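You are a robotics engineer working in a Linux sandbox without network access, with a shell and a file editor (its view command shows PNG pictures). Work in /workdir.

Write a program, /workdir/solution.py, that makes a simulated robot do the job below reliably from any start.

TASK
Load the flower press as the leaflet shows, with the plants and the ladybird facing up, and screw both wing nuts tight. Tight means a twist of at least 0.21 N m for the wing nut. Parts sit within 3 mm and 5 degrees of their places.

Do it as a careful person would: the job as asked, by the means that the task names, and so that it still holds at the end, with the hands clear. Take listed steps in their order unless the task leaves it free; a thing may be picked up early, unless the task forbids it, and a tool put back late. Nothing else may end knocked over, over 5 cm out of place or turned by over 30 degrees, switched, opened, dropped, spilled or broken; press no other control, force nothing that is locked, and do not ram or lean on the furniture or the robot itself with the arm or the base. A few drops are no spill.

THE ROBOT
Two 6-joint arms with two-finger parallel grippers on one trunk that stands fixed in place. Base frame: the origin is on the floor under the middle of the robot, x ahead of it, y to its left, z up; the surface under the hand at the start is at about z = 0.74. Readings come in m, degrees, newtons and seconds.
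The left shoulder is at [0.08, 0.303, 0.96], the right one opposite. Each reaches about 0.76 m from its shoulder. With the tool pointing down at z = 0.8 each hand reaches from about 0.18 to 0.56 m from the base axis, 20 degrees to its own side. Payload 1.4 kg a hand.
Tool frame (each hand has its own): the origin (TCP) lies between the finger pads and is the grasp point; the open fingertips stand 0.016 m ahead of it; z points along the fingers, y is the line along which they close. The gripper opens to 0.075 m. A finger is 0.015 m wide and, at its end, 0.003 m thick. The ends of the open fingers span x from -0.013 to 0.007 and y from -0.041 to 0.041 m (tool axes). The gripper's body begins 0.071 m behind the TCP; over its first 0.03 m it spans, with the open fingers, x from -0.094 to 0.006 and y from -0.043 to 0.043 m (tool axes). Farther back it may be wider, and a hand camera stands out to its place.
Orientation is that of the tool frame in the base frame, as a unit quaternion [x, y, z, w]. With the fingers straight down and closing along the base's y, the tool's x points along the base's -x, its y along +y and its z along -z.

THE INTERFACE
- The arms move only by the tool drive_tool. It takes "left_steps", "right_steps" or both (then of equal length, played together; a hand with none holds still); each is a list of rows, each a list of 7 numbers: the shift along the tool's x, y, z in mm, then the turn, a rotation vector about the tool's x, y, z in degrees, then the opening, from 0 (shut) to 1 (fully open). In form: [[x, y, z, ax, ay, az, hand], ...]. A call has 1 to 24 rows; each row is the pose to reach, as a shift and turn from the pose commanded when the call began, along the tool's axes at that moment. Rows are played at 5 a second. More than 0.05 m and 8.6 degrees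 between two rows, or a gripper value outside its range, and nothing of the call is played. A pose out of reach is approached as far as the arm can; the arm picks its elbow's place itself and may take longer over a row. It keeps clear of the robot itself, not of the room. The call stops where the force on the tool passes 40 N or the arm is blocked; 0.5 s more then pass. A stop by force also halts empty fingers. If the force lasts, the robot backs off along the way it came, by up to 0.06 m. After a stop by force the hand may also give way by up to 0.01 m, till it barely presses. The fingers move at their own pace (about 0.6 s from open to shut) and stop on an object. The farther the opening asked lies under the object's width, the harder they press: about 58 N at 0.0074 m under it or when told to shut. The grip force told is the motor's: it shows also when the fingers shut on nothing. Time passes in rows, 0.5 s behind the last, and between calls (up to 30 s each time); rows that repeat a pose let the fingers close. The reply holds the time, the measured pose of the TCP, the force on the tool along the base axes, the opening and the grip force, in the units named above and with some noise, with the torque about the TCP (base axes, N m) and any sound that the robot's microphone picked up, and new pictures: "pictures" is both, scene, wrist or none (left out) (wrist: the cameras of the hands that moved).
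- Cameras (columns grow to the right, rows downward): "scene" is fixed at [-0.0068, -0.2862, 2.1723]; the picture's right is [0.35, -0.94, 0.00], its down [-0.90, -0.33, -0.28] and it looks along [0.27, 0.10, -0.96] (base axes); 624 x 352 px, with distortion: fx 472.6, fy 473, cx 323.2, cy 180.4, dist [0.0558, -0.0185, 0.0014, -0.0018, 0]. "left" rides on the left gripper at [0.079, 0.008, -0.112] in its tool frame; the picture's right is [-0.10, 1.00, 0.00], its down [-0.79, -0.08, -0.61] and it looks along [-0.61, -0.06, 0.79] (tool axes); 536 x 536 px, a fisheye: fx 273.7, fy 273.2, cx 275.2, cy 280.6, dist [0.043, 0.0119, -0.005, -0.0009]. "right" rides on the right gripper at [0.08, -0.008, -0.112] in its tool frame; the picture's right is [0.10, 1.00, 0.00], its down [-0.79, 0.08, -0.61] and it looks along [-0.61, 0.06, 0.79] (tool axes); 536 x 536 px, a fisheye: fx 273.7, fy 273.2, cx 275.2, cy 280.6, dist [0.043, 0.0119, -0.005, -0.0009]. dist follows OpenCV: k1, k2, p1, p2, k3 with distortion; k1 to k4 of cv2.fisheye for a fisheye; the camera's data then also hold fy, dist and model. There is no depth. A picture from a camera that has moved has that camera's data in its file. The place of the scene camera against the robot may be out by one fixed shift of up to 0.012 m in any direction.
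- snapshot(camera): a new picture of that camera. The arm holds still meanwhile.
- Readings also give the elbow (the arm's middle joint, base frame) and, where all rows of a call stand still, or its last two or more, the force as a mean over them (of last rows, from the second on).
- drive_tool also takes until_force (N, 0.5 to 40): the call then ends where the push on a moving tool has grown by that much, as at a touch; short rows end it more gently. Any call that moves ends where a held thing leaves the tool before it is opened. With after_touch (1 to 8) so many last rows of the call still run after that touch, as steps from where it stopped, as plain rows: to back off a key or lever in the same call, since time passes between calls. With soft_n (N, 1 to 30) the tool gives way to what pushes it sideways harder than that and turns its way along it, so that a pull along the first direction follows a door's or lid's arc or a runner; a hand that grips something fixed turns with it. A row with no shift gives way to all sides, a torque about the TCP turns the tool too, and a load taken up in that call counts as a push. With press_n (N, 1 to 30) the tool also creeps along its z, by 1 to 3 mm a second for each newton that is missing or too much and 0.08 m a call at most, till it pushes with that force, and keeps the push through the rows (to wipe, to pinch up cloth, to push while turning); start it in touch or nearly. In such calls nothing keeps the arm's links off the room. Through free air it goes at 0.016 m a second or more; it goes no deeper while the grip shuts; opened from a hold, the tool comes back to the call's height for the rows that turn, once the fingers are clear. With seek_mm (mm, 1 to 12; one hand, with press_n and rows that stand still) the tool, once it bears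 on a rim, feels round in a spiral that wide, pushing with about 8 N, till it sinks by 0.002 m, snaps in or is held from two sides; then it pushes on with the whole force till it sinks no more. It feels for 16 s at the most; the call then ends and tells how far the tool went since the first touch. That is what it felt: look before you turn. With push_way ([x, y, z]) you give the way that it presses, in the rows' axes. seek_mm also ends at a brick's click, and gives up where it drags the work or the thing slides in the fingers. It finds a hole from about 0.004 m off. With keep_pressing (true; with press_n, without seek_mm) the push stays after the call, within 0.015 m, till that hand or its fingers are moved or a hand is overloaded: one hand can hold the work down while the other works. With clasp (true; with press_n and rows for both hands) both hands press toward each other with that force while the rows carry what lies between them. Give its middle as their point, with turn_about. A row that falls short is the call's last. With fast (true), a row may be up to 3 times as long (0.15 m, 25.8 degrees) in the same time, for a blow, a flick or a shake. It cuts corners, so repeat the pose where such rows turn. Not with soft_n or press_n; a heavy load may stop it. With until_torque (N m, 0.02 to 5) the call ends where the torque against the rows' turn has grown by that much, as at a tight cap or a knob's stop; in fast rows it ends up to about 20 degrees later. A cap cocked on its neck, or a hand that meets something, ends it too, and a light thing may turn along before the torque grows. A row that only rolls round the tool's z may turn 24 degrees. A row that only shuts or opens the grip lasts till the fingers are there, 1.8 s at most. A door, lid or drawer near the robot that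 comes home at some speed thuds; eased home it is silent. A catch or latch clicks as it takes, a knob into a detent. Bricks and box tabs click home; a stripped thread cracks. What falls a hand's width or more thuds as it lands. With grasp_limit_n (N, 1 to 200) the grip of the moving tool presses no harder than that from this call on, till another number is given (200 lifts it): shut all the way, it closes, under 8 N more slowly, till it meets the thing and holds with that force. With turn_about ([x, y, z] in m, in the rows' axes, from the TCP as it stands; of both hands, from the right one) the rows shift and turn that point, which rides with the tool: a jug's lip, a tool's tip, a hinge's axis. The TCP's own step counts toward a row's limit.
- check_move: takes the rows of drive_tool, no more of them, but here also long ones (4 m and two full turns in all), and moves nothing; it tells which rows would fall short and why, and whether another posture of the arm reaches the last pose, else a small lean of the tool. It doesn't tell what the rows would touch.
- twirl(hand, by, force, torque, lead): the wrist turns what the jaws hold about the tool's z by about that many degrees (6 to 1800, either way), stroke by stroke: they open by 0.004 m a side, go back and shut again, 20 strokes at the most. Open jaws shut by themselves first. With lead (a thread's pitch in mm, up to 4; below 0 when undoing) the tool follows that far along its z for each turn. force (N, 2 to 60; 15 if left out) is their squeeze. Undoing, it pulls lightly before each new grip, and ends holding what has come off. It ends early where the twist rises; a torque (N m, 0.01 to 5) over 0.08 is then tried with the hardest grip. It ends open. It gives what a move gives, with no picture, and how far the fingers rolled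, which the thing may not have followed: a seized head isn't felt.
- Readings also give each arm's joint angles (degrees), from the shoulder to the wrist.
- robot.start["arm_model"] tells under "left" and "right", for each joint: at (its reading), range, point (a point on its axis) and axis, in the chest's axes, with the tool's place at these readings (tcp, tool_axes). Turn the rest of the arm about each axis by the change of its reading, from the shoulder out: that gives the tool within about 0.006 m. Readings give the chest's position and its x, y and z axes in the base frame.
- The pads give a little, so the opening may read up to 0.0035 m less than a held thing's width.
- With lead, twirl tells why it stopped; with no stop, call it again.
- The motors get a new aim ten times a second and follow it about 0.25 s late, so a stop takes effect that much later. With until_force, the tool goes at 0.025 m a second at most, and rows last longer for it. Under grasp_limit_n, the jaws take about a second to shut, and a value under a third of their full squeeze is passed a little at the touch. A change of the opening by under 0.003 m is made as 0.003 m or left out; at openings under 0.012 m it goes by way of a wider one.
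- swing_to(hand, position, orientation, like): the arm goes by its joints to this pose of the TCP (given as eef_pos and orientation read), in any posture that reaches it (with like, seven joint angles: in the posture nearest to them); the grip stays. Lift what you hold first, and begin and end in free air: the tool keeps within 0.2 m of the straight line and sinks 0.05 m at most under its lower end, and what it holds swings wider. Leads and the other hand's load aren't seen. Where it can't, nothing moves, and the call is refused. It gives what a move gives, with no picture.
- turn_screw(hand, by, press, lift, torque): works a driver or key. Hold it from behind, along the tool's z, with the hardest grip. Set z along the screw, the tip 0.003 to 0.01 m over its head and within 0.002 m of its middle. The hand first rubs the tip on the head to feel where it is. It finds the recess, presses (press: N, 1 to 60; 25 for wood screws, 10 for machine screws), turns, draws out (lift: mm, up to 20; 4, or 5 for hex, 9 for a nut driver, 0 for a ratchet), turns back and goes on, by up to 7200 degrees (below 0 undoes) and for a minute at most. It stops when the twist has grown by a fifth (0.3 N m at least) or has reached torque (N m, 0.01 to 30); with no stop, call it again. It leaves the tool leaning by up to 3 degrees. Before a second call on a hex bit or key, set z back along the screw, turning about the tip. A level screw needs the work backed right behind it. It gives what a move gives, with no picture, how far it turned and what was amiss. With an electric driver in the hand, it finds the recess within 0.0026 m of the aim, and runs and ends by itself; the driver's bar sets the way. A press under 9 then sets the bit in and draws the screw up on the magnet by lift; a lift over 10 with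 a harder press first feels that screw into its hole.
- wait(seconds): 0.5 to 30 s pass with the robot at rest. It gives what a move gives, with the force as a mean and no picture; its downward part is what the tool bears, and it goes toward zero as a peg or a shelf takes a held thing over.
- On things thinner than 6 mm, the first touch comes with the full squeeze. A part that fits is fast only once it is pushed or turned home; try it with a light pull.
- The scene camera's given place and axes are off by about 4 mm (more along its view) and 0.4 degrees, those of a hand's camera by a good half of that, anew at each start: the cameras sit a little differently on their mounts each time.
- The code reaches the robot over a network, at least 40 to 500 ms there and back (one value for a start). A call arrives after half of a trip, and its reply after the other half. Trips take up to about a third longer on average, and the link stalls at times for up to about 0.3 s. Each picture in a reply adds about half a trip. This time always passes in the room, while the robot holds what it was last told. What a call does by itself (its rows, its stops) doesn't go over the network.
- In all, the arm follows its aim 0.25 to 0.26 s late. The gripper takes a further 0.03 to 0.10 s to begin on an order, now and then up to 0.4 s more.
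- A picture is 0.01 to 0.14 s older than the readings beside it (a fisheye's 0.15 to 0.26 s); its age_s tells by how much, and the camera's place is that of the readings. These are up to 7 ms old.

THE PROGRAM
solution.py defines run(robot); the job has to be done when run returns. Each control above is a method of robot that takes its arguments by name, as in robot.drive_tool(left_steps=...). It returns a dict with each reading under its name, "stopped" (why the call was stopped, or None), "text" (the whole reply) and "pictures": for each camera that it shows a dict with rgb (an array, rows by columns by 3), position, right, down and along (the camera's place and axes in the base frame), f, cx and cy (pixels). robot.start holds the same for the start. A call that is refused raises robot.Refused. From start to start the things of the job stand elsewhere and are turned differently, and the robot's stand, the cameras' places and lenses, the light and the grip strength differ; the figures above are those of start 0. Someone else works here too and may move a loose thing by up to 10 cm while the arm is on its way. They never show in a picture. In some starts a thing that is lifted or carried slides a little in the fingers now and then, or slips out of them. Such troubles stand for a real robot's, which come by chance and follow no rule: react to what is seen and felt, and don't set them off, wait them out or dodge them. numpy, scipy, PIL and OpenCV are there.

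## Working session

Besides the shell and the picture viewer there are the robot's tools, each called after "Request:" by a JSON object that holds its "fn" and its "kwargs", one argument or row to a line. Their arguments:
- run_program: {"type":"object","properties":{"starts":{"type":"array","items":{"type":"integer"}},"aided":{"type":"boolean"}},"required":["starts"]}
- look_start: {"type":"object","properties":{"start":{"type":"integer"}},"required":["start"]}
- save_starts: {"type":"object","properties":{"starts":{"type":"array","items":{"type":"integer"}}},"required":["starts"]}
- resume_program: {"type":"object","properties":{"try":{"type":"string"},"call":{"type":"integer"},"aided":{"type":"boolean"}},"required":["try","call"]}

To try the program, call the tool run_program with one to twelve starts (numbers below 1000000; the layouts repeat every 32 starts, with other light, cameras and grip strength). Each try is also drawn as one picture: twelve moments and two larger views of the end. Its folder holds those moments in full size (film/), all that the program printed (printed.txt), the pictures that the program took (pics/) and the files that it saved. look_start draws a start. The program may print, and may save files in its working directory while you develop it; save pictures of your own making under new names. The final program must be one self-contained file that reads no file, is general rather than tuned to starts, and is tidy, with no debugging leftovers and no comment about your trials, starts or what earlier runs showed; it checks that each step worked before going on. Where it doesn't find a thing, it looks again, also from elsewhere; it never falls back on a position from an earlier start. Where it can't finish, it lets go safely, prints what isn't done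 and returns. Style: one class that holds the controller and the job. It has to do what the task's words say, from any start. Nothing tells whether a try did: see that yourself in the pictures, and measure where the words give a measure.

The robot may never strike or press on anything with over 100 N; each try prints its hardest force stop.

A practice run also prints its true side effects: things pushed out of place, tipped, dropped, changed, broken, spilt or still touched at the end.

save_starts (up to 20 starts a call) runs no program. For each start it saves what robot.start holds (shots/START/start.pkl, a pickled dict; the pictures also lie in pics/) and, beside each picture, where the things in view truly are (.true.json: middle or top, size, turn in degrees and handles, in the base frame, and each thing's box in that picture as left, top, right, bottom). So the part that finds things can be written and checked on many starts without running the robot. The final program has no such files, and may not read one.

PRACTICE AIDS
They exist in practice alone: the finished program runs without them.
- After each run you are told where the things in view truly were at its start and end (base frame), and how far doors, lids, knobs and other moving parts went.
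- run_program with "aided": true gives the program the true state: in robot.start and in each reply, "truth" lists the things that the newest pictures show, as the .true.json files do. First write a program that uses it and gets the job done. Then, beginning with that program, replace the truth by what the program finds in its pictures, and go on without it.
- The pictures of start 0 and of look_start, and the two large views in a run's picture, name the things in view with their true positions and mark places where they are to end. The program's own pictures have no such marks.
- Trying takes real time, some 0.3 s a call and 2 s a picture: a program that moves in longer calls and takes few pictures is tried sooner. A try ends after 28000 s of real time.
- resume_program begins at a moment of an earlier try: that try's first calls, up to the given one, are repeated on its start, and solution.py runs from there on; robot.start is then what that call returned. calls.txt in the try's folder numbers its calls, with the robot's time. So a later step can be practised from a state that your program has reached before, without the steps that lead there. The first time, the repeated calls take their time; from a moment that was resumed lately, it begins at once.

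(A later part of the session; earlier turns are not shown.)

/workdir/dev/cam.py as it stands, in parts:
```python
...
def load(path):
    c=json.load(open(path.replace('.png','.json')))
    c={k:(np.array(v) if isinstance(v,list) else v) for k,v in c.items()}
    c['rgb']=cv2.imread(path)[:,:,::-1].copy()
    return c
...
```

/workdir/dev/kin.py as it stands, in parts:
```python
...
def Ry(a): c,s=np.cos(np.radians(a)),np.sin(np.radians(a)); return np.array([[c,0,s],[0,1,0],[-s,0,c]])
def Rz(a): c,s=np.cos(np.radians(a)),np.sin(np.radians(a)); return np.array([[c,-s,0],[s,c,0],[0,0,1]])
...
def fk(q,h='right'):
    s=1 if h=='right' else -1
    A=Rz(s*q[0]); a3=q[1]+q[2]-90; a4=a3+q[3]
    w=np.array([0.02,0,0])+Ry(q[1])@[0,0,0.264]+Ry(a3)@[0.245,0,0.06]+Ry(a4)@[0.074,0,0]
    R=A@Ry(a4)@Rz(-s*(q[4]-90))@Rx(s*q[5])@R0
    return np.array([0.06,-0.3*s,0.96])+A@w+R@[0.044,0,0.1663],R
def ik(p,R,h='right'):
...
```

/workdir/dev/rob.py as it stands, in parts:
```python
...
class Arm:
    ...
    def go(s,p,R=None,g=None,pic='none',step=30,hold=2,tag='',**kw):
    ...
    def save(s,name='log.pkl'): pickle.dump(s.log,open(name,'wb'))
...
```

View /workdir/start0/pics/000_right.png

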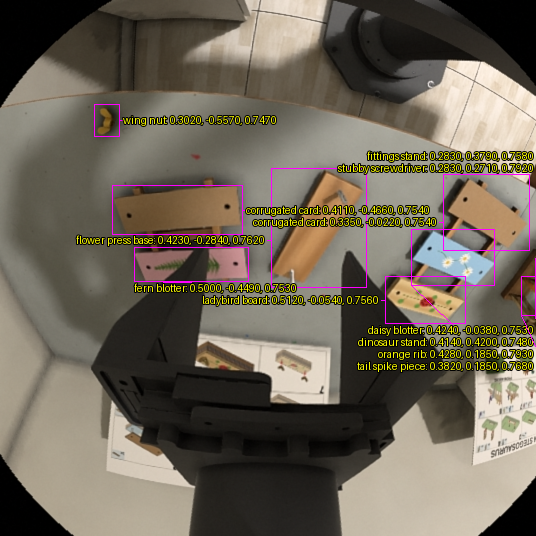

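```bash
cd /workdir; python - <<'E'
import json
d=json.load(open('shots/0/pics/000_right.true.json'))
print([k for k in d]); 
for t in d['things']:
    if t['centre'][1]<0.1: print(t)
E
cat dev/tab.py; python dev/tab.py | head -40; ls runs/007*; cat runs/007*/printed.txt | tail -30
```

```text
['time_s', 'things']
{'name': 'flower press base', 'centre': [0.423, -0.284, 0.762], 'size': [0.165, 0.054, 0.045], 'yaw': 166.0, 'tilt': 0, 'foot_top_z': [0.74, 0.785], 'box': [271, 168, 366, 287]}
{'name': 'daisy blotter', 'centre': [0.424, -0.038, 0.753], 'size': [0.165, 0.054, 0.003], 'yaw': -100.0, 'tilt': 0, 'foot_top_z': [0.752, 0.755], 'box': [411, 229, 494, 285]}
{'name': 'corrugated card', 'centre': [0.411, -0.466, 0.754], 'size': [0.165, 0.054, 0.004], 'yaw': -79.0, 'tilt': 0, 'foot_top_z': [0.752, 0.756], 'box': [112, 185, 242, 234]}
{'name': 'fern blotter', 'centre': [0.5, -0.449, 0.753], 'size': [0.165, 0.054, 0.003], 'yaw': -79.0, 'tilt': 0, 'foot_top_z': [0.752, 0.755], 'box': [134, 247, 248, 281]}
{'name': 'corrugated card', 'centre': [0.335, -0.022, 0.754], 'size': [0.165, 0.054, 0.004], 'yaw': -100.0, 'tilt': 0, 'foot_top_z': [0.752, 0.756], 'box': [443, 174, 529, 250]}
{'name': 'ladybird board', 'centre': [0.512, -0.054, 0.756], 'size': [0.165, 0.054, 0.009], 'yaw': -100.0, 'tilt': 0, 'foot_top_z': [0.752, 0.761], 'box': [385, 276, 465, 323]}
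{'name': 'wing nut', 'centre': [0.588, -0.135, 0.747], 'size': [0.033, 0.014, 0.018], 'yaw': -91.0, 'tilt': 90, 'foot_top_z': [0.74, 0.754]}
{'name': 'wing nut', 'centre': [0.302, -0.557, 0.747], 'size': [0.033, 0.014, 0.018], 'yaw': -14.0, 'tilt': 90, 'foot_top_z': [0.74, 0.754], 'box': [94, 104, 119, 136]}
import json,pickle,numpy as np,sys
for s in range(32):
    th={}
    L=[]
    for c in ['scene','right','left']:
        for t in json.load(open(f'shots/{s}/pics/000_{c}.true.json'))['things']:
            k=(t['name'],tuple(t['centre']))
            th[k]=t
    st=pickle.load(open(f'shots/{s}/start.pkl','rb'))
    print('---',s,'L',st['left_eef_pos'],'R',st['right_eef_pos'],'chest',st['chest position'], 'cam',st['pictures']['scene']['position'],st['pictures']['scene']['f'],st['pictures']['scene']['rgb'].shape,st['pictures']['right']['rgb'].shape,st['pictures']['right']['f'])
    print('   '+'; '.join(f"{t['name'][:12]} {t['centre'][0]:.3f},{t['centre'][1]:.3f},{t['centre'][2]:.3f} y{t['yaw']:.0f}"+(f" t{t['tilt']}" if t['tilt'] else '') for k,t in sorted(th.items()) if any(w in t['name'] for w in ['press','blotter','card','lady','wing','drying'])))
--- 0 L [0.3158, 0.3478, 0.9526] R [0.3281, -0.3499, 0.9562] chest [0.0002, 0.0, 0.96] cam [-0.0068 -0.2862  2.1723] 472.6 (352, 624, 3) (536, 536, 3) 273.7
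   corrugated c 0.335,-0.022,0.754 y-100; corrugated c 0.411,-0.466,0.754 y-79; daisy blotte 0.424,-0.038,0.753 y-100; fern blotter 0.500,-0.449,0.753 y-79; flower press 0.423,-0.284,0.762 y166; ladybird boa 0.512,-0.054,0.756 y-100; wing nut 0.302,-0.557,0.747 y-14 t90; wing nut 0.588,-0.135,0.747 y-91 t90
--- 1 L [0.2725, -0.0136, 0.9578] R [0.3174, -0.3692, 0.9562] chest [-0.0002, -0.0002, 0.9602] cam [ 0.0929 -0.2781  1.7512] 393.5 (352, 624, 3) (536, 536, 3) 273.7
   corrugated c 0.367,-0.034,0.754 y-82; corrugated c 0.394,-0.514,0.754 y-94; daisy blotte 0.457,-0.022,0.753 y-82; drying rest 0.439,-0.516,0.746 y-94; drying rest 0.457,-0.022,0.746 y-82; fern blotter 0.484,-0.519,0.753 y-94; flower press 0.491,-0.281,0.762 y7; flower press 0.705,-0.330,0.873 y-85; ladybird boa 0.546,-0.009,0.756 y-82; wing nut 0.285,-0.207,0.747 y81 t90; wing nut 0.300,-0.582,0.747 y-177 t90
--- 2 L [0.3159, 0.3464, 0.9551] R [0.2669, -0.29, 1.0237] chest [-0.0, 0.0, 0.9599] cam [-0.2856  1.4137  1.1855] 472.6 (352, 624, 3) (536, 536, 3) 273.7
   corrugated c 0.433,-0.020,0.754 y-106; corrugated c 0.537,-0.482,0.754 y-92; daisy blotte 0.520,-0.045,0.753 y-106; fern blotter 0.627,-0.485,0.753 y-92; flower press 0.500,-0.247,0.762 y-87; ladybird boa 0.606,-0.070,0.756 y-106; wing nut 0.441,-0.483,0.747 y-164 t90; wing nut 0.603,-0.313,0.747 y-94 t90
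--- 3 L [0.2714, -0.0112, 0.9592] R [0.3125, -0.3769, 0.9999] chest [-0.0, -0.0001, 0.9601] cam [-0.294   0.2921  1.1344] 472.6 (352, 624, 3) (536, 536, 3) 273.7
   corrugated c 0.306,-0.028,0.754 y-102; corrugated c 0.422,-0.453,0.754 y-108; daisy blotte 0.394,-0.047,0.753 y-102; drying rest 0.394,-0.047,0.746 y-102; drying rest 0.465,-0.467,0.746 y-108; fern blotter 0.508,-0.481,0.753 y-108; flower press 0.380,-0.314,0.762 y-177; ladybird boa 0.481,-0.066,0.756 y-102; wing nut 0.431,-0.233,0.747 y138 t90; wing nut 0.510,-0.228,0.747 y115 t90
--- 4 L [0.3162, 0.3461, 0.9561] R [0.2665, -0.2899, 1.0093] chest [0.0, 0.0, 0.9598] cam [-0.0291  1.5248  1.166 ] 472.6 (352, 624, 3) (536, 536, 3) 273.7
   corrugated c 0.320,-0.059,0.754 y-73; corrugated c 0.407,-0.516,0.754 y-83; daisy blotte 0.406,-0.033,0.753 y-73; fern blotter 0.496,-0.504,0.753 y-83; flower press 0.328,-0.314,0.762 y72; ladybird boa 0.492,-0.007,0.756 y-73; wing nut 0.507,-0.347,0.747 y172 t90; wing nut 0.534,-0.220,0.747 y94 t90
--- 5 L [0.3158, 0.3478, 0.9544] R [0.2371, -0.3486, 0.9559] chest [-0.0001, -0.0001, 0.9598] cam [-0.2757 -0.7708  1.1742] 472.6 (352, 624, 3) (536, 536, 3) 273.7
   corrugated c 0.409,-0.084,0.754 y-79; corrugated c 0.520,-0.529,0.754 y-60; daisy blotte 0.497,-0.066,0.753 y-79; fern blotter 0.597,-0.484,0.753 y-60; flower press 0.511,-0.285,0.762 y-132; ladybird boa 0.585,-0.049,0.756 y-79; wing nut 0.373,-0.350,0.747 y-8 t90; wing nut 0.413,-0.529,0.747 y87 t90
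--- 6 L [0.315, 0.3464, 0.9543] R [0.2867, -0.4214, 0.9967] chest [-0.0001, -0.0001, 0.9601] cam [0.0341 0.6815 1.2523] 472.6 (352, 624, 3) (536, 536, 3) 273.7
   corrugated c 0.402,-0.023,0.754 y-100; corrugated c 0.529,-0.522,0.754 y-52; daisy blotte 0.491,-0.039,0.753 y-100; fern blotter 0.601,-0.467,0.753 y-52; flower press 0.463,-0.321,0.762 y12; ladybird boa 0.580,-0.055,0.756 y-100; wing nut 0.511,-0.195,0.747 y-81 t90; wing nut 0.565,-0.231,0.747 y-41 t90
--- 7 L [0.3121, 0.3584, 0.9552] R [0.3365, -0.3366, 0.9564] chest [0.0, -0.0, 0.9599] cam [-0.2036 -0.7409  1.2255] 472.6 (352, 624, 3) (536, 536, 3) 273.7
   corrugated c 0.369,-0.044,0.754 y-90; corrugated c 0.509,-0.402,0.754 y-101; daisy blotte 0.459,-0.044,0.753 y-90; fern blotter 0.598,-0.420,0.753 y-101; flower press 0.549,-0.205,0.762 y-154; ladybird boa 0.549,-0.044,0.756 y-90; wing nut 0.368,-0.286,0.747 y-150 t90; wing nut 0.429,-0.387,0.747 y-75 t90
--- 8 L [0.3139, 0.3528, 0.9534] R [0.235, -0.3132, 0.9558] chest [-0.0001, -0.0002, 0.9601] cam [0.1622 0.1405 1.8324] 353.7 (352, 624, 3) (536, 536, 3) 273.7
   corrugated c 0.430,-0.025,0.754 y-96; corrugated c 0.533,-0.509,0.754 y-101; daisy blotte 0.520,-0.035,0.753 y-96; fern blotter 0.621,-0.526,0.753 y-101; flower press 0.473,-0.172,0.762 y-7; ladybird boa 0.609,-0.045,0.756 y-96; wing nut 0.482,-0.266,0.747 y-149 t90; wing nut 0.498,-0.370,0.747 y27 t90
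--- 9 L [0.2692, -0.0047, 0.9847] R [0.2446, -0.3071, 0.956] chest [-0.0, 0.0, 0.96] cam [-0.0039  1.1601  1.4385] 472.6 (352, 624, 3) (536, 536, 3) 273.7
   corrugated c 0.475,-0.087,0.754 y-76; corrugated c 0.499,-0.474,0.754 y-76; daisy blotte 0.562,-0.066,0.753 y-76; drying rest 0.542,-0.463,0.746 y-76; drying rest 0.562,-0.066,0.746 y-76; fern blotter 0.586,-0.452,0.753 y-76; flower press 0.441,-0.333,0.762 y-180; ladybird boa 0.649,-0.045,0.756 y-76; wing nut 0.364,-0.124,0.747 y-43 t90; wing nut 0.465,-0.597,0.747 y99 t90
--- 10 L [0.3154, 0.3468, 0.956] R [0.2936, -0.3776, 0.9559] chest [-0.0002, 0.0001, 0.9599] cam [ 0.1858 -0.0126  1.8602] 472.6 (352, 624, 3) (536, 536, 3) 273.7
   corrugated c 0.433,-0.085,0.754 y-74; corrugated c 0.515,-0.439,0.754 y-102; daisy blotte 0.520,-0.059,0.753 y-74; fern blotter 0.603,-0.458,0.753 y-102; flower press 0.390,-0.373,0.762 y89; ladybird boa 0.606,-0.034,0.756 y-74; wing nut 0.525,-0.230,0.747 y141 t90; wing nut 0.579,-0.272,0.747 y-179 t90
--- 11 L [0.3154, 0.3469, 0.9513] R [0.2327, -0.3579, 0.9547] chest [0.0001, -0.0001, 0.9598] cam [-0.3238 -0.7842  1.1196] 472.6 (352, 624, 3) (536, 536, 3) 273.7
   corrugated c 0.358,-0.155,0.754 y-60; corrugated c 0.393,-0.552,0.754 y-67; daisy blotte 0.436,-0.110,0.753 y-60; fern blotter 0.476,-0.516,0.753 y-67; flower press 0.526,-0.331,0.762 y-88; ladybird boa 0.514,-0.064,0.756 y-60; wing nut 0.336,-0.318,0.747 y147 t90; wing nut 0.418,-0.345,0.747 y-178 t90
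--- 12 L [0.3154, 0.3471, 0.954] R [0.3073, -0.3284, 0.976] chest [0.0001, 0.0001, 0.96] cam [-0.2036 -0.7673  1.1892] 472.6 (352, 624, 3) (536, 536, 3) 273.7
   corrugated c 0.439,-0.066,0.754 y-98; corrugated c 0.519,-0.460,0.754 y-85; daisy blotte 0.528,-0.078,0.753 y-98; fern blotter 0.609,-0.452,0.753 y-85; flower press 0.397,-0.433,0.762 y-57; ladybird boa 0.617,-0.090,0.756 y-98; wing nut 0.420,-0.241,0.747 y21 t90; wing nut 0.495,-0.313,0.747 y72 t90
--- 13 L [0.2645, -0.0513, 0.9601] R [0.2553, -0.2987, 1.0166] chest [-0.0002, -0.0001, 0.9598] cam [0.0871 0.458  1.0565] 472.6 (352, 624, 3) (536, 536, 3) 273.7
   corrugated c 0.366,-0.084,0.754 y-85; corrugated c 0.427,-0.532,0.754 y-100; daisy blotte 0.455,-0.076,0.753 y-85; drying rest 0.455,-0.076,0.746 y-85; fern blotter 0.516,-0.548,0.753 y-100; flower press 0.417,-0.328,0.762 y-99; ladybird boa 0.545,-0.067,0.756 y-85; wing nut 0.345,-0.341,0.747 y-61 t90; wing nut 0.587,-0.466,0.747 y-81 t90
--- 14 L [0.3162, 0.3467, 0.9543] R [0.1849, -0.627, 0.9571] chest [-0.0001, -0.0001, 0.96] cam [-0.2839 -0.7397  1.233 ] 472.6 (352, 624, 3) (536, 536, 3) 273.7
   corrugated c 0.442,-0.079,0.754 y-66; corrugated c 0.458,-0.466,0.754 y-110; daisy blotte 0.524,-0.042,0.753 y-66; fern blotter 0.542,-0.497,0.753 y-110; flower press 0.470,-0.270,0.762 y-120; ladybird boa 0.606,-0.005,0.756 y-66; wing nut 0.356,-0.528,0.747 y-135 t90; wing nut 0.397,-0.613,0.747 y-91 t90
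--- 15 L [0.267, -0.048, 0.96] R [0.3036, -0.4209, 0.9558] chest [0.0, 0.0001, 0.9599] cam [0.0779 0.5325 1.0396] 472.6 (352, 624, 3) (536, 536, 3) 273.7
   corrugated c 0.377,-0.076,0.754 y-68; corrugated c 0.431,-0.494,0.754 y-87; daisy blotte 0.460,-0.041,0.753 y-68; drying rest 0.460,-0.041,0.746 y-68; drying rest 0.476,-0.492,0.746 y-87; fern blotter 0.521,-0.489,0.753 y-87; flower press 0.502,-0.293,0.762 y-164; ladybird boa 0.543,-0.007,0.756 y-68; wing nut 0.332,-0.512,0.747 y0 t90; wing nut 0.617,-0.352,0.747 y76 t90
--- 16 L [0.2692, -0.0139, 0.9586] R [0.263, -0.2944, 0.9815] chest [-0.0, 0.0, 0.96] cam [0.2576 0.5226 1.1127] 448.0 (352, 624, 3) (536, 536, 3) 273.7
   corrugated c 0.285,-0.057,0.754 y-89; corrugated c 0.383,-0.470,0.754 y-90; daisy blotte 0.375,-0.056,0.753 y-89; drying rest 0.375,-0.056,0.746 y-89; drying rest 0.428,-0.470,0.746 y-90; fern blotter 0.473,-0.470,0.753 y-90; flower press 0.492,-0.293,0.762 y177; ladybird boa 0.465,-0.054,0.756 y-89; wing nut 0.318,-0.345,0.747 y99 t90; wing nut 0.524,-0.183,0.747 y-126 t90
--- 17 L [0.3134, 0.3595, 0.9814] R [0.3211, -0.3814, 0.9765] chest [0.0, 0.0, 0.96] cam [-0.2976 -0.7434  1.2067] 472.6 (352, 624, 3) (536, 536, 3) 273.7
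   corrugated c 0.395,-0.403,0.754 y-91; corrugated c 0.456,-0.022,0.754 y-93; daisy blotte 0.546,-0.027,0.753 y-93; drying rest 0.440,-0.403,0.746 y-91; fern blotter 0.485,-0.404,0.753 y-91; flower press 0.460,-0.185,0.762 y12; ladybird boa 0.635,-0.031,0.756 y-93; wing nut 0.308,-0.215,0.747 y-176 t90; wing nut 0.470,-0.263,0.747 y130 t90
--- 18 L [0.3153, 0.3468, 0.9557] R [0.1857, -0.6255, 0.9568] chest [0.0002, 0.0, 0.96] cam [0.1963 0.1218 1.8736] 291.0 (352, 624, 3) (536, 536, 3) 273.7
   corrugated c 0.452,-0.095,0.754 y-111; corrugated c 0.488,-0.553,0.754 y-111; daisy blotte 0.536,-0.127,0.753 y-111; fern blotter 0.572,-0.585,0.753 y-111; flower press 0.570,-0.292,0.762 y178; ladybird boa 0.620,-0.159,0.756 y-111; wing nut 0.367,-0.408,0.747 y-96 t90; wing nut 0.371,-0.282,0.747 y10 t90
--- 19 L [0.316, 0.3478, 0.9556] R [0.2615, -0.2941, 0.9557] chest [-0.0001, -0.0, 0.96] cam [ 0.2647 -0.1197  1.8636] 428.8 (352, 624, 3) (536, 536, 3) 273.7
   corrugated c 0.375,-0.035,0.754 y-93; corrugated c 0.449,-0.519,0.754 y-84; daisy blotte 0.465,-0.041,0.753 y-93; fern blotter 0.539,-0.509,0.753 y-84; flower press 0.506,-0.229,0.762 y-128; ladybird boa 0.555,-0.046,0.756 y-93; wing nut 0.385,-0.223,0.747 y-17 t90; wing nut 0.679,-0.311,0.747 y112 t90
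calls.txt
film
film.png
log.pkl
log.txt
pics
printed.txt
solution.py
```

```bash
cd /workdir; cat > solution.py <<'E'
import sys;sys.path.insert(0,'/workdir/dev')
from rob import *
def run(robot):
    a=Arm(robot)
    def goq(q,tag,hold=1,n=1):
        p,R=fk(q); return a.go(p,R,tag=tag,hold=hold)
    for p0,yaw in (([0.42,-0.28,0.86],20),([0.55,-0.2,0.86],-70)):
        q0=ik(np.array(p0),Rz(yaw)@D)
        goq(q0-3,'pre',hold=5)
        goq(q0,'at',hold=0)
        for k in range(4): goq(q0,'rest',hold=0)
        for k in range(1,21): goq(q0+.08*k,'up',hold=2)
        for k in range(1,31): goq(q0+1.6-.2*k,'down',hold=2)
        for d in (3,3,3,2.5,2,1.5):
            goq(q0-d-1.5,'back',hold=3)
            goq(q0,'rep%g'%d,hold=6)
    a.save()
E
```

```text
(no output)
```

Request:
{"fn": "run_program", "kwargs": {
  "starts": [0]
}}

```text
start 0: the program ran to its end; ended at 220 s after 136 calls; force stops 0; side effects: none; picture: runs/008_start0/film.png
truly, at the start (base frame, m): flower press base middle [0.423, -0.284, 0.762], turned 166.0 degrees; daisy blotter middle [0.424, -0.038, 0.753], turned -100.0 degrees; corrugated card middle [0.411, -0.466, 0.754], turned -79.0 degrees; fern blotter middle [0.5, -0.449, 0.753], turned -79.0 degrees; corrugated card middle [0.335, -0.022, 0.754], turned -100.0 degrees; ladybird board middle [0.512, -0.054, 0.756], turned -100.0 degrees; wing nut middle [0.588, -0.135, 0.747], turned -91.0 degrees; wing nut middle [0.302, -0.557, 0.747], turned -14.0 degrees; stubby screwdriver middle [0.283, 0.271, 0.792], turned 86.0 degrees; cross screw middle [0.283, 0.33, 0.752], turned 110.0 degrees; cross screw middle [0.283, 0.37, 0.752], turned 90.0 degrees; fittings stand middle [0.283, 0.379,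 0.758], turned -90.0 degrees; name plate middle [0.283, 0.475, 0.762], turned -90.0 degrees; dinosaur stand middle [0.414, 0.42, 0.748], turned -90.0 degrees; orange rib middle [0.428, 0.185, 0.793], turned 0.0 degrees; tail spike piece middle [0.382, 0.185, 0.768], turned 0.0 degrees
truly, at the end (base frame, m): flower press base middle [0.423, -0.284, 0.762], turned 166.0 degrees; daisy blotter middle [0.424, -0.038, 0.753], turned -100.0 degrees; corrugated card middle [0.411, -0.466, 0.754], turned -79.0 degrees; fern blotter middle [0.5, -0.449, 0.753], turned -79.0 degrees; corrugated card middle [0.335, -0.022, 0.754], turned -100.0 degrees; ladybird board middle [0.512, -0.054, 0.756], turned -100.0 degrees; wing nut middle [0.588, -0.135, 0.747], turned -91.0 degrees; wing nut middle [0.302, -0.557, 0.747], turned -14.0 degrees; stubby screwdriver middle [0.283, 0.271, 0.792], turned 86.0 degrees; cross screw middle [0.283, 0.33, 0.752], turned 110.0 degrees; cross screw middle [0.283, 0.37, 0.752], turned 90.0 degrees; fittings stand middle [0.283, 0.379, 0.758], turned -90.0 degrees; name plate middle [0.283, 0.475, 0.762], turned -90.0 degrees; dinosaur stand middle [0.414, 0.42, 0.748], turned -90.0 degrees; drying rest middle [0.424, -0.038, 0.746], turned -100.0 degrees; orange rib middle [0.428, 0.185, 0.793], turned 0.0 degrees
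```

```bash
cd /workdir; cat > dev/f1.py <<'E'
import sys,pickle;sys.path.insert(0,'/workdir/dev')
from rob import *
from scipy.optimize import least_squares
np.set_printoptions(precision=2,suppress=True,linewidth=190,floatmode='fixed',sign=' ')
def elbow(q): return np.array([0.06,-.3,.96])+Rz(q[0])@(np.array([.02,0,0])+Ry(q[1])@[0,0,.264])
def fuse(r):
    q0=np.delete(r['right_joint angles'],2);P=np.array(r['right_eef_pos']);R=Rot.from_quat(r['right_orientation']).as_matrix()
    def res(q):
        p,Rq=fk(q);return np.r_[(q-q0)/.04,(p-P)/.00007,Rot.from_matrix(Rq@R.T).as_rotvec(degrees=True)/.04,(elbow(q)-r['right_elbow'])/.00007]
    s=least_squares(res,q0);return s.x,s.fun
if __name__=='__main__':
  L=pickle.load(open(sys.argv[1]+'/log.pkl','rb'));F=[]
  for i,l in enumerate(L):
    q,f=fuse(l['r']);F.append(f)
    if l['tag']=='at': q0=l['q']
    if l['tag'] in('pre','back'): continue
    if i<68 or l['tag'].startswith('rep') or (l['tag']=='up' and i%2): print(l['tag'].ljust(6),'%5.2f'%(l['q']-q0)[0],q-q0)
  F=np.array(F);print(F.mean(0),F.std(0))
E
python dev/f1.py runs/008_start0
```

```text
at      0.00 [-0.28 -0.97 -0.38 -0.77 -0.92 -0.84]
rest    0.00 [-0.29 -0.98 -0.36 -0.54 -0.65 -0.68]
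rest    0.00 [-0.29 -0.98 -0.36 -0.54 -0.65 -0.68]
rest    0.00 [-0.29 -0.98 -0.36 -0.54 -0.65 -0.68]
rest    0.00 [-0.29 -0.98 -0.36 -0.54 -0.65 -0.68]
up      0.08 [-0.27 -0.97 -0.21 -0.55 -0.64 -0.62]
up      0.16 [-0.29 -0.99 -0.01 -0.54 -0.69 -0.35]
up      0.24 [-0.24 -0.84  0.03  0.02 -0.54 -0.28]
up      0.32 [-0.03 -0.85  0.32 -0.03 -0.34 -0.19]
up      0.40 [-0.04 -0.85  0.32 -0.03 -0.33 -0.19]
up      0.48 [-0.01 -0.62  0.25  0.07 -0.26 -0.13]
up      0.56 [ 0.23 -0.62  0.25  0.10  0.00  0.09]
up      0.64 [ 0.26 -0.61  0.26  0.07  0.03  0.22]
up      0.72 [ 0.25 -0.34  0.35  0.19 -0.02  0.20]
up      0.80 [ 0.26 -0.34  0.59  0.15  0.03  0.21]
up      0.88 [ 0.36 -0.35  0.85  0.24  0.17  0.37]
up      0.96 [ 0.37 -0.36  0.87  0.22  0.17  0.38]
up      1.04 [ 0.47  0.15  0.71  0.84  0.40  0.52]
up      1.12 [ 0.57  0.02  1.05  0.65  0.44  0.63]
up      1.20 [ 0.85  0.04  1.00  0.81  0.75  0.86]
up      1.28 [ 0.85  0.05  1.01  0.80  0.75  0.86]
up      1.36 [ 0.85  0.15  0.95  0.82  0.73  0.86]
up      1.44 [ 0.87  0.52  0.97  1.18  0.72  0.87]
up      1.52 [ 0.89  0.50  1.03  1.10  0.70  0.88]
up      1.60 [ 1.14  0.52  1.21  1.13  0.98  1.08]
down    1.40 [ 1.13  0.54  1.16  1.17  0.97  1.08]
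down    1.20 [ 0.97  0.52  1.16  1.18  0.76  0.99]
down    1.00 [ 0.90  0.51  1.15  1.09  0.74  1.01]
down    0.80 [ 0.81  0.52  1.23  0.95  0.79  1.01]
down    0.60 [ 0.77  0.52  1.18  0.85  0.81  1.04]
down    0.40 [ 0.75  0.51  1.16  0.54  0.74  1.03]
down    0.20 [ 0.52  0.49  1.07  0.10  0.71  0.60]
down    0.00 [ 0.19  0.49  1.02  0.12  0.43  0.40]
down   -0.20 [ 0.15  0.49  0.70  0.04  0.43  0.37]
down   -0.40 [-0.06  0.47  0.27  0.01  0.35  0.24]
down   -0.60 [-0.27  0.45  0.28 -0.44  0.07 -0.21]
down   -0.80 [-0.46  0.47  0.22 -0.69 -0.15 -0.27]
down   -1.00 [-0.66  0.49 -0.32 -0.71 -0.28 -0.50]
down   -1.20 [-0.87  0.46 -0.67 -0.73 -0.62 -1.01]
down   -1.40 [-1.18  0.15 -0.71 -1.07 -0.97 -1.25]
down   -1.60 [-1.19  0.14 -1.14 -1.01 -0.97 -1.33]
down   -1.80 [-1.56 -0.17 -1.30 -1.26 -1.29 -1.60]
down   -2.00 [-1.66 -0.69 -1.27 -1.67 -1.38 -1.62]
down   -2.20 [-1.92 -0.67 -1.33 -1.72 -1.48 -1.71]
down   -2.40 [-2.07 -0.95 -1.56 -1.93 -1.73 -2.02]
down   -2.60 [-2.09 -1.04 -1.73 -2.10 -1.68 -2.03]
down   -2.80 [-2.52 -1.06 -2.12 -2.16 -2.19 -2.32]
down   -3.00 [-2.52 -1.45 -2.19 -2.43 -2.17 -2.60]
down   -3.20 [-2.87 -1.56 -2.50 -2.52 -2.66 -2.79]
down   -3.40 [-3.08 -1.68 -2.78 -2.65 -2.78 -2.82]
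down   -3.60 [-3.25 -1.99 -2.92 -3.17 -2.76 -3.18]
down   -3.80 [-3.29 -2.26 -3.02 -3.35 -2.79 -3.19]
down   -4.00 [-3.63 -2.27 -3.42 -3.34 -3.33 -3.71]
down   -4.20 [-3.79 -2.52 -3.58 -3.57 -3.38 -3.71]
down   -4.40 [-3.97 -3.03 -3.57 -3.92 -3.58 -4.17]
rep3    0.00 [-0.34 -0.97 -0.30 -0.68 -0.77 -0.50]
rep3    0.00 [-0.35 -0.97 -0.27 -0.70 -0.69 -0.65]
rep3    0.00 [-0.48 -0.64 -0.75 -0.56 -0.81 -0.67]
rep2.5  0.00 [-0.30 -0.96 -0.38 -0.48 -0.65 -0.40]
rep2    0.00 [-0.41 -0.86 -0.88 -0.22 -0.78 -0.90]
rep1.5  0.00 [-0.31 -1.17 -0.38 -0.63 -0.81 -0.69]
up      0.16 [-0.05 -0.68  0.38  0.08 -0.44 -0.23]
up      0.32 [-0.04 -0.68  0.48  0.09 -0.36 -0.14]
up      0.48 [ 0.05 -0.34  0.09  0.50 -0.04 -0.09]
up      0.64 [ 0.11 -0.34  0.14  0.45  0.10 -0.01]
up      0.80 [ 0.36  0.08  0.89  0.75  0.23  0.36]
up      0.96 [ 0.48  0.09  1.09  0.78  0.43  0.54]
up      1.12 [ 0.69  0.32  0.55  1.42  0.65  0.79]
up      1.28 [ 0.78  0.34  0.57  1.36  0.78  0.95]
up      1.44 [ 0.82  1.01  0.14  2.12  0.86  0.96]
up      1.60 [ 1.09  1.24  0.14  2.23  0.89  1.20]
rep3    0.00 [-0.27 -0.72 -1.24  0.32 -0.53 -0.55]
rep3    0.00 [-0.39 -0.63 -1.24 -0.11 -0.65 -0.70]
rep3    0.00 [-0.33 -0.35 -1.39  0.64 -0.60 -0.42]
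rep2.5  0.00 [-0.26 -1.39 -0.58 -0.58 -0.71 -0.31]
rep2    0.00 [-0.22  0.42 -2.38  1.43 -0.71 -0.61]
rep1.5  0.00 [-0.20  0.08 -2.09  0.79 -0.79 -0.72]
[ 0.17 -0.16  0.23 -0.19  0.04 -0.12 -0.17  0.09  0.22 -0.09 -0.28 -0.08  0.91 -0.18 -0.13] [ 0.90  1.07  1.18  0.98  1.11  0.58  0.64  1.17  0.80  1.23  1.10  0.66  3.58  2.93  3.07]
```

```bash
cd /workdir; grep -E "^(rep|at|rest)" runs/008_start0/log.txt | cut -c1-150; sed -n 7,26p runs/008_start0/log.txt | cut -c1-170; python - <<'E'
import sys;sys.path.insert(0,'dev')
from rob import *
print(ik(np.array([0.42,-0.28,0.86]),Rz(20)@D),ik(np.array([0.55,-0.2,0.86]),Rz(-70)@D))
L=pickle.load(open('runs/008_start0/log.pkl','rb'));print(L[10]['r']['text'])
E
```

```text
at go [ 0.42 -0.28  0.86] err [7.1 0.9 6.4] [ 1.1 -2.   0.6] dq [-0.3 -1.  -0.4 -0.7 -0.9 -0.8] F [-0.4, -1.0, 1.4] w 0.0751 0.1 None 4.2
rest go [ 0.42 -0.28  0.86] err [6.1 0.1 6.6] [ 0.8 -1.7  0.4] dq [-0.3 -1.  -0.3 -0.5 -0.6 -0.7] F [-0.7, -0.2, 0.9] w 0.0751 0.0 None 5.2
rest go [ 0.42 -0.28  0.86] err [6.1 0.1 6.6] [ 0.8 -1.7  0.4] dq [-0.3 -1.  -0.3 -0.5 -0.6 -0.7] F [1.1, -0.6, 1.8] w 0.0751 0.1 None 6.3
rest go [ 0.42 -0.28  0.86] err [6.1 0.1 6.6] [ 0.8 -1.7  0.4] dq [-0.3 -1.  -0.3 -0.5 -0.6 -0.7] F [0.1, -0.8, 0.0] w 0.0751 0.1 None 7.4
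rest go [ 0.42 -0.28  0.86] err [6.1 0.1 6.6] [ 0.8 -1.7  0.4] dq [-0.3 -1.  -0.3 -0.5 -0.6 -0.7] F [0.2, -0.6, 0.7] w 0.0751 0.1 None 8.4
rep3 go [ 0.42 -0.28  0.86] err [6.2 0.2 6.3] [ 0.9 -1.9  0.2] dq [-0.3 -1.  -0.3 -0.7 -0.8 -0.5] F [-0.6, 0.7, 0.5] w 0.0751 0.1 None 86.0
rep3 go [ 0.42 -0.28  0.86] err [ 6.1 -0.2  6.2] [ 0.8 -2.   0.3] dq [-0.4 -1.  -0.2 -0.7 -0.7 -0.7] F [0.0, -0.6, 0.9] w 0.0751 0.0 None 90.8
rep3 go [ 0.42 -0.28  0.86] err [ 7.7 -0.6  5.9] [ 1.  -1.9  0.2] dq [-0.5 -0.6 -0.7 -0.5 -0.8 -0.7] F [0.3, -0.6, 1.8] w 0.0751 0.1 None 95.5
rep2.5 go [ 0.42 -0.28  0.86] err [5.8 0.3 6.7] [ 0.8 -1.7  0.1] dq [-0.3 -1.  -0.3 -0.5 -0.6 -0.4] F [0.4, 0.2, 0.5] w 0.0751 0.0 None 100.2
rep2 go [ 0.42 -0.28  0.86] err [ 7.4 -0.4  8.1] [ 0.9 -1.9  0.5] dq [-0.4 -0.9 -0.8 -0.3 -0.8 -0.9] F [-0.2, 0.1, 1.0] w 0.0751 0.1 None 104.5
rep1.5 go [ 0.42 -0.28  0.86] err [6.8 0.5 7.7] [ 0.9 -2.   0.4] dq [-0.3 -1.2 -0.4 -0.6 -0.8 -0.7] F [-0.3, 0.0, 1.6] w 0.0751 0.0 None 108.8
at go [ 0.55 -0.2   0.86] err [ 6.2  2.2 11.5] [ 1.1 -2.2  0.8] dq [-0.1 -0.7 -1.2 -0.4 -0.9 -0.8] F [-1.7, -0.8, 0.4] w 0.0751 0.0 None 114.6
rest go [ 0.55 -0.2   0.86] err [ 5.2  1.4 11.2] [ 0.8 -1.8  0.6] dq [-0.1 -0.7 -1.2 -0.1 -0.6 -0.6] F [-2.0, -1.0, 0.6] w 0.0751 0.0 None 115.7
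rest go [ 0.55 -0.2   0.86] err [ 5.2  1.4 11.2] [ 0.8 -1.8  0.6] dq [-0.1 -0.7 -1.2 -0.1 -0.6 -0.6] F [-1.9, -0.8, -0.4] w 0.0751 0.0 None 116.7
rest go [ 0.55 -0.2   0.86] err [ 5.2  1.4 11.2] [ 0.8 -1.8  0.6] dq [-0.1 -0.7 -1.2 -0.1 -0.6 -0.6] F [-1.9, -1.0, 0.9] w 0.0751 0.0 None 117.7
rest go [ 0.55 -0.2   0.86] err [ 5.2  1.4 11.2] [ 0.8 -1.8  0.6] dq [-0.1 -0.7 -1.2 -0.1 -0.6 -0.6] F [-2.4, -0.2, 1.0] w 0.0751 0.1 None 118.8
rep3 go [ 0.55 -0.2   0.86] err [ 4.2 -0.4 11.7] [ 0.7 -1.6  0.3] dq [-0.2 -0.7 -1.2  0.3 -0.5 -0.5] F [-5.2, -1.0, 0.0] w 0.0751 0.1 None 196.5
rep3 go [ 0.55 -0.2   0.86] err [ 6.  -1.1 11. ] [ 0.9 -1.9  0.3] dq [-0.4 -0.7 -1.2 -0.1 -0.7 -0.7] F [0.4, -1.3, 1.6] w 0.0751 0.1 None 201.2
rep3 go [ 0.55 -0.2   0.86] err [ 3.1 -0.8  9.3] [ 0.7 -1.   0.1] dq [-0.3 -0.4 -1.4  0.7 -0.6 -0.4] F [-3.6, -1.3, -0.1] w 0.0751 0.2 None 205.9
rep2.5 go [ 0.55 -0.2   0.86] err [ 6.7  0.6 14.7] [ 0.9 -2.5  0. ] dq [-0.2 -1.5 -0.5 -0.6 -0.7 -0.3] F [-0.2, -0.1, 0.2] w 0.0751 0.0 None 210.5
rep2 go [ 0.55 -0.2   0.86] err [1.8 0.1 7.3] [ 0.8 -0.4  0.4] dq [-0.2  0.4 -2.4  1.4 -0.8 -0.6] F [-8.1, -2.2, -0.2] w 0.0751 0.0 None 215.2
rep1.5 go [ 0.55 -0.2   0.86] err [3.8 0.7 8.9] [ 1.  -1.1  0.5] dq [-0.2  0.  -2.   0.8 -0.8 -0.7] F [-0.3, -0.2, 1.1] w 0.0751 0.1 None 219.5
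up go [ 0.4191 -0.2798  0.8593] err [ 6.2 -0.   6.7] [ 0.9 -1.8  0.4] dq [-0.4 -1.  -0.3 -0.6 -0.7 -0.7] F [0.8, -0.4, 1.2] w 0.0751 0.0 None 9.8
up go [ 0.4181 -0.2795  0.8587] err [ 5.9 -0.2  6.7] [ 0.9 -2.   0. ] dq [-0.5 -1.1 -0.2 -0.7 -0.9 -0.6] F [0.5, 0.8, 1.4] w 0.0751 0.1 None 11.3
up go [ 0.4171 -0.2793  0.858 ] err [ 4.1 -0.7  6.8] [ 0.9 -1.4  0. ] dq [-0.4 -1.1 -0.3 -0.3 -0.7 -0.5] F [0.5, -2.3, 0.7] w 0.0751 0.2 None 12.7
up go [ 0.4162 -0.279   0.8573] err [ 3.6 -0.4  6.5] [ 0.8 -1.4  0.1] dq [-0.4 -1.2 -0.1 -0.3 -0.6 -0.5] F [0.8, -0.3, 0.3] w 0.0751 0.1 None 14.3
up go [ 0.4152 -0.2788  0.8567] err [ 4.6 -0.7  7.1] [ 1.  -1.7  0.1] dq [-0.5 -1.3 -0.1 -0.4 -0.7 -0.6] F [-0.6, -1.4, 1.6] w 0.0751 0.0 None 15.7
up go [ 0.4143 -0.2786  0.856 ] err [ 5.  -0.9  6.8] [ 0.9 -1.7  0.1] dq [-0.5 -1.1 -0.2 -0.4 -0.8 -0.6] F [-2.0, -2.0, 1.1] w 0.0751 0.0 None 17.2
up go [ 0.4133 -0.2783  0.8554] err [ 5.8 -0.3  7.5] [ 0.8 -2.   0.1] dq [-0.4 -1.2 -0.3 -0.5 -0.6 -0.5] F [-0.4, -0.6, 0.9] w 0.0751 0.2 None 18.6
up go [ 0.4124 -0.2781  0.8548] err [ 6.7 -0.2  8. ] [ 0.8 -2.2  0. ] dq [-0.4 -1.3 -0.4 -0.6 -0.6 -0.4] F [-0.7, -0.4, 1.2] w 0.0751 0.0 None 20.0
up go [ 0.4114 -0.2779  0.8541] err [ 6.4 -0.6  6.7] [ 1.  -1.8  0. ] dq [-0.5 -1.  -0.5 -0.4 -0.7 -0.5] F [-1.3, -0.7, 2.0] w 0.0751 0.1 None 21.5
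up go [ 0.4105 -0.2776  0.8535] err [ 6.1 -1.   6.5] [ 1.  -1.9  0. ] dq [-0.6 -1.1 -0.3 -0.6 -0.8 -0.6] F [0.1, -0.3, 1.7] w 0.0751 0.1 None 22.9
up go [ 0.4095 -0.2774  0.8529] err [ 5.2 -1.   6.4] [ 0.9 -1.8  0. ] dq [-0.5 -1.1 -0.1 -0.6 -0.7 -0.5] F [-0.6, -1.1, 0.5] w 0.0751 0.0 None 24.4
up go [ 0.4085 -0.2772  0.8522] err [ 6.2 -1.1  7.1] [ 1. -2.  0.] dq [-0.6 -1.2 -0.1 -0.7 -0.8 -0.6] F [0.1, -0.5, 1.1] w 0.0751 0.1 None 25.9
up go [ 0.4076 -0.277   0.8516] err [ 4.4 -1.7  6. ] [ 0.9 -1.5 -0.1] dq [-0.6 -1.  -0.3 -0.3 -0.7 -0.5] F [-1.3, -1.4, 1.4] w 0.0751 0.1 None 27.4
up go [ 0.4066 -0.2768  0.851 ] err [ 4.5 -1.3  5.9] [ 0.8 -1.6 -0.1] dq [-0.6 -1.1 -0.2 -0.4 -0.7 -0.5] F [1.0, -1.3, 1.5] w 0.0751 0.1 None 28.9
up go [ 0.4056 -0.2766  0.8504] err [ 5.  -0.6  6.8] [ 0.7 -1.6  0. ] dq [-0.4 -1.2 -0.2 -0.4 -0.5 -0.3] F [-2.3, 0.7, 1.2] w 0.0751 0.1 None 30.4
up go [ 0.4047 -0.2764  0.8498] err [ 5.9 -0.8  7.3] [ 0.8 -1.9 -0. ] dq [-0.5 -1.2 -0.3 -0.5 -0.6 -0.4] F [-1.7, -0.2, 1.9] w 0.0751 0.1 None 31.9
up go [ 0.4037 -0.2762  0.8492] err [ 6.9 -0.9  7.6] [ 0.9 -2.1 -0. ] dq [-0.6 -1.2 -0.4 -0.6 -0.7 -0.5] F [-1.1, -1.3, 0.9] w 0.0751 0.1 None 33.4
up go [ 0.4028 -0.276   0.8486] err [ 5.6 -1.2  6.3] [ 1.  -1.5 -0. ] dq [-0.6 -0.9 -0.5 -0.3 -0.7 -0.5] F [-1.8, -1.6, 0.6] w 0.0751 0.1 None 35.0
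up go [ 0.4018 -0.2758  0.848 ] err [ 6.6 -1.2  6.8] [ 1.1 -1.8 -0. ] dq [-0.7 -1.  -0.5 -0.4 -0.8 -0.6] F [-0.1, -1.1, 0.0] w 0.0751 0.0 None 36.4
up go [ 0.4008 -0.2756  0.8475] err [ 6.4 -0.8  6.7] [ 0.9 -1.8 -0. ] dq [-0.5 -1.1 -0.3 -0.5 -0.7 -0.5] F [1.1, 0.4, 0.5] w 0.0751 0.1 None 37.8
[  4.9909  33.0521  89.4343  57.5136  90.     -15.0091] [ 6.6243 64.0753 34.0243 81.9003 90.     76.6243]
time: 15.7
left_eef_pos: [0.3158, 0.3478, 0.9526]
left_orientation: [-0.005, 1.0, 0.004, -0.01]
left_contact_force: [0.6, 0.9, -0.3]
left_mean force: [0.16, -0.02, -0.05]
left_ft_torque: [0.0, -0.01, -0.02]
left_width: 0.0751
left_grip_force: 0.1
left_joint angles: [-8.8, 8.2, 0.0, 102.3, 70.6, 90.7, -8.2]
left_elbow: [0.1169, 0.3089, 1.221]
right_eef_pos: [0.4198, -0.2795, 0.8638]
right_orientation: [-0.175, 0.985, 0.003, 0.005]
right_contact_force: [-0.6, -1.4, 1.6]
right_mean force: [-0.03, -0.6, 0.81]
right_ft_torque: [0.03, 0.02, 0.04]
right_width: 0.0751
right_grip_force: 0.0
right_joint angles: [4.9, 32.2, 0.0, 89.7, 57.5, 89.7, -15.2]
right_elbow: [0.2198, -0.286, 1.1831]
right joints allow a turn about the tool's z of: [140.0, -100.0]
chest position: [0.0002, 0.0, 0.96]
chest axes: [[1.0, 0.0, 0.0], [0.0, 1.0, 0.0], [0.0, 0.0, 1.0]]
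```

```bash
cd /workdir; cat > solution.py <<'E'
import sys;sys.path.insert(0,'/workdir/dev')
from rob import *
def run(robot):
    a=Arm(robot)
    def goq(q,tag,hold=1,n=1):
        p,R=fk(q); return a.go(p,R,tag=tag,hold=hold)
    q0=ik(np.array([0.42,-0.28,0.86]),Rz(20)@D)
    goq(q0-3,'pre',hold=5)
    goq(q0,'at',hold=5)
    q=q0.copy()
    for j in (0,3,1,5):
        for k in range(14): q[j]+=.05; goq(q,'j%d'%(j+1),hold=2)
    a.save()
E
cat > dev/f2.py <<'E'
import sys;sys.path.insert(0,'/workdir/dev')
from f1 import *
L=pickle.load(open(sys.argv[1]+'/log.pkl','rb'))
for i,l in enumerate(L):
    q,f=fuse(l['r'])
    if l['tag']=='at': q0=l['q'];qa=q
    if l['tag'] in('pre','back'): continue
    print(l['tag'].ljust(6),'%5.2f'%(l['q']-q0).sum(),q-qa,l['r']['time'])
E
```

```text
(no output)
```

Request:
{"fn": "run_program", "kwargs": {
  "starts": [0]
}}

```text
start 0: the program ran to its end; ended at 87 s after 58 calls; force stops 0; side effects: none; picture: runs/009_start0/film.png
truly, at the start (base frame, m): flower press base middle [0.423, -0.284, 0.762], turned 166.0 degrees; daisy blotter middle [0.424, -0.038, 0.753], turned -100.0 degrees; corrugated card middle [0.411, -0.466, 0.754], turned -79.0 degrees; fern blotter middle [0.5, -0.449, 0.753], turned -79.0 degrees; corrugated card middle [0.335, -0.022, 0.754], turned -100.0 degrees; ladybird board middle [0.512, -0.054, 0.756], turned -100.0 degrees; wing nut middle [0.588, -0.135, 0.747], turned -91.0 degrees; wing nut middle [0.302, -0.557, 0.747], turned -14.0 degrees; stubby screwdriver middle [0.283, 0.271, 0.792], turned 86.0 degrees; cross screw middle [0.283, 0.33, 0.752], turned 110.0 degrees; cross screw middle [0.283, 0.37, 0.752], turned 90.0 degrees; fittings stand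 middle [0.283, 0.379, 0.758], turned -90.0 degrees; name plate middle [0.283, 0.475, 0.762], turned -90.0 degrees; dinosaur stand middle [0.414, 0.42, 0.748], turned -90.0 degrees; orange rib middle [0.428, 0.185, 0.793], turned 0.0 degrees; tail spike piece middle [0.382, 0.185, 0.768], turned 0.0 degrees
truly, at the end (base frame, m): flower press base middle [0.423, -0.284, 0.762], turned 166.0 degrees; daisy blotter middle [0.424, -0.038, 0.753], turned -100.0 degrees; corrugated card middle [0.411, -0.466, 0.754], turned -79.0 degrees; fern blotter middle [0.5, -0.449, 0.753], turned -79.0 degrees; corrugated card middle [0.335, -0.022, 0.754], turned -100.0 degrees; ladybird board middle [0.512, -0.054, 0.756], turned -100.0 degrees; wing nut middle [0.588, -0.135, 0.747], turned -91.0 degrees; wing nut middle [0.302, -0.557, 0.747], turned -14.0 degrees; stubby screwdriver middle [0.283, 0.271, 0.792], turned 86.0 degrees; cross screw middle [0.283, 0.33, 0.752], turned 110.0 degrees; cross screw middle [0.283, 0.37, 0.752], turned 90.0 degrees; fittings stand middle [0.283, 0.379, 0.758], turned -90.0 degrees; drying rest middle [0.455, -0.458, 0.746], turned -79.0 degrees; name plate middle [0.283, 0.475, 0.762], turned -90.0 degrees; dinosaur stand middle [0.414, 0.42, 0.748], turned -90.0 degrees; orange rib middle [0.428, 0.185, 0.793], turned 0.0 degrees
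```

```bash
cd /workdir; python dev/f2.py runs/009_start0
```

```text
at      0.00 [ 0.00  0.00  0.00  0.00  0.00  0.00] 5.1
j1      0.05 [ 0.00 -0.01  0.02 -0.02  0.00 -0.00] 6.7
j1      0.10 [ 0.01 -0.01  0.03 -0.01  0.00  0.16] 8.2
j1      0.15 [ 0.01 -0.01  0.04 -0.03 -0.00  0.16] 9.6
j1      0.20 [ 0.02  0.01 -0.01  0.06 -0.00  0.22] 11.0
j1      0.25 [ 0.02  0.01 -0.01  0.06 -0.00  0.22] 12.5
j1      0.30 [ 0.02  0.01 -0.01  0.06 -0.00  0.22] 13.9
j1      0.35 [ 0.40 -0.03  0.03  0.02  0.19  0.41] 15.4
j1      0.40 [ 0.41 -0.03  0.02  0.05  0.28  0.41] 16.8
j1      0.45 [ 0.41 -0.03  0.02  0.05  0.28  0.41] 18.3
j1      0.50 [ 0.41 -0.03  0.02  0.05  0.28  0.41] 19.7
j1      0.55 [ 0.49 -0.04  0.05  0.03  0.25  0.40] 21.2
j1      0.60 [ 0.49 -0.04  0.05  0.03  0.25  0.40] 22.6
j1      0.65 [ 0.49 -0.04  0.05  0.03  0.25  0.40] 24.0
j1      0.70 [ 0.49 -0.04  0.05  0.03  0.25  0.40] 25.5
j4      0.75 [ 0.65 -0.01  0.03  0.07  0.30  0.42] 26.9
j4      0.80 [ 0.65 -0.01  0.03  0.07  0.30  0.42] 28.4
j4      0.85 [ 0.65 -0.01  0.03  0.07  0.30  0.42] 29.9
j4      0.90 [ 0.65 -0.01  0.03  0.07  0.30  0.42] 31.3
j4      0.95 [ 0.63 -0.02  0.03  0.37  0.33  0.40] 32.8
j4      1.00 [ 0.63 -0.02  0.03  0.37  0.33  0.40] 34.2
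j4      1.05 [ 0.63 -0.02  0.03  0.37  0.33  0.40] 35.7
j4      1.10 [ 0.63 -0.02  0.03  0.37  0.33  0.40] 37.1
j4      1.15 [ 0.63 -0.02  0.03  0.37  0.33  0.40] 38.6
j4      1.20 [ 0.63  0.03  0.04  0.56  0.28  0.40] 40.0
j4      1.25 [ 0.63  0.03  0.04  0.56  0.28  0.40] 41.5
j4      1.30 [ 0.63  0.01  0.08  0.56  0.28  0.40] 43.0
j4      1.35 [ 0.63  0.01  0.08  0.56  0.28  0.40] 44.4
j4      1.40 [ 0.63  0.01  0.08  0.56  0.28  0.40] 45.8
j2      1.45 [ 0.63  0.01  0.08  0.56  0.28  0.40] 47.2
j2      1.50 [ 0.63  0.01  0.09  0.62  0.29  0.40] 48.7
j2      1.55 [ 0.63  0.01  0.09  0.62  0.29  0.40] 50.1
j2      1.60 [ 0.63  0.01  0.09  0.62  0.29  0.40] 51.6
j2      1.65 [ 0.63  0.02  0.08  0.61  0.29  0.40] 53.0
j2      1.70 [ 0.63  0.02  0.08  0.61  0.29  0.40] 54.5
j2      1.75 [ 0.63  0.02  0.08  0.61  0.29  0.40] 56.0
j2      1.80 [ 0.62  0.01  0.13  0.62  0.30  0.40] 57.4
j2      1.85 [ 0.61  0.75 -0.09  1.05  0.32  0.45] 58.9
j2      1.90 [ 0.61  0.75 -0.09  1.05  0.32  0.45] 60.4
j2      1.95 [ 0.61  0.75 -0.09  1.05  0.32  0.45] 61.9
j2      2.00 [ 0.61  0.75 -0.09  1.05  0.32  0.45] 63.3
j2      2.05 [ 0.61  0.75 -0.10  1.04  0.32  0.45] 64.8
j2      2.10 [ 0.61  0.75 -0.10  1.04  0.32  0.45] 66.2
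j6      2.15 [ 0.61  0.75 -0.10  1.04  0.32  0.45] 67.7
j6      2.20 [ 0.61  0.75 -0.10  1.04  0.32  0.45] 69.1
j6      2.25 [ 0.61  0.75 -0.10  1.04  0.32  0.45] 70.6
j6      2.30 [ 0.61  0.75 -0.10  1.04  0.32  0.45] 72.0
j6      2.35 [ 0.61  0.75 -0.09  1.05  0.32  0.45] 73.5
j6      2.40 [ 0.61  0.75 -0.09  1.05  0.32  0.45] 75.0
j6      2.45 [ 0.61  0.75 -0.09  1.05  0.32  0.45] 76.4
j6      2.50 [ 0.62  0.75 -0.09  1.05  0.32  0.40] 77.9
j6      2.55 [ 0.62  0.75 -0.09  1.05  0.32  0.40] 79.5
j6      2.60 [ 0.62  0.75 -0.09  1.05  0.32  0.40] 80.9
j6      2.65 [ 0.62  0.75 -0.09  1.05  0.32  0.40] 82.4
j6      2.70 [ 0.62  0.75 -0.09  1.05  0.32  0.40] 83.8
j6      2.75 [ 0.59  0.75 -0.10  1.04  0.23  0.77] 85.3
j6      2.80 [ 0.60  0.62  0.05  0.92  0.23  0.76] 86.9
```

```bash
cd /workdir; cat > solution.py <<'E'
import sys;sys.path.insert(0,'/workdir/dev')
from rob import *
def run(robot):
    a=Arm(robot)
    def goq(q,tag,hold=1,n=1):
        p,R=fk(q); return a.go(p,R,tag=tag,hold=hold)
    def seq(qs,tag):
        way=[fk(q) for q in qs]
        rows=[list(a.R.T@(pi-a.p)*1000)+list(Rot.from_matrix(a.R.T@Ri).as_rotvec(degrees=True))+[1] for pi,Ri in way]
        r=robot.drive_tool(right_steps=rows,pictures='none');a.p,a.R=way[-1]
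        a.log.append(dict(tag=tag,q=qs[-1],r=r))
    w=np.array([0,-.5,0,0,0,0])
    q0=ik(np.array([0.42,-0.28,0.86]),Rz(20)@D)
    goq(q0-3,'pre',hold=5)
    seq([q0-1.5,q0-.5]+[q0+w,q0]*4+[q0]*3,'at')
    q=q0.copy()
    q[1]-=.5
    for j in (0,3,2,4,5):
        for k in range(8): q[j]+=.07; seq([q+w,q,q+w,q,q],'j%d'%(j+1))
    q0=ik(np.array([0.55,-0.2,0.86]),Rz(-70)@D)
    goq(q0-3,'pre',hold=5)
    seq([q0-1.5,q0-.5]+[q0+w,q0]*4+[q0]*3,'at')
    for d in (3,3,2.5,2,1.5):
        goq(q0-d-1.5,'back',hold=3)
        seq([q0-1.5,q0-.8]+[q0-.3+w,q0-.3]*4+[q0+w,q0]*2+[q0]*3,'rep')
    a.save()
E
```

```text
(no output)
```

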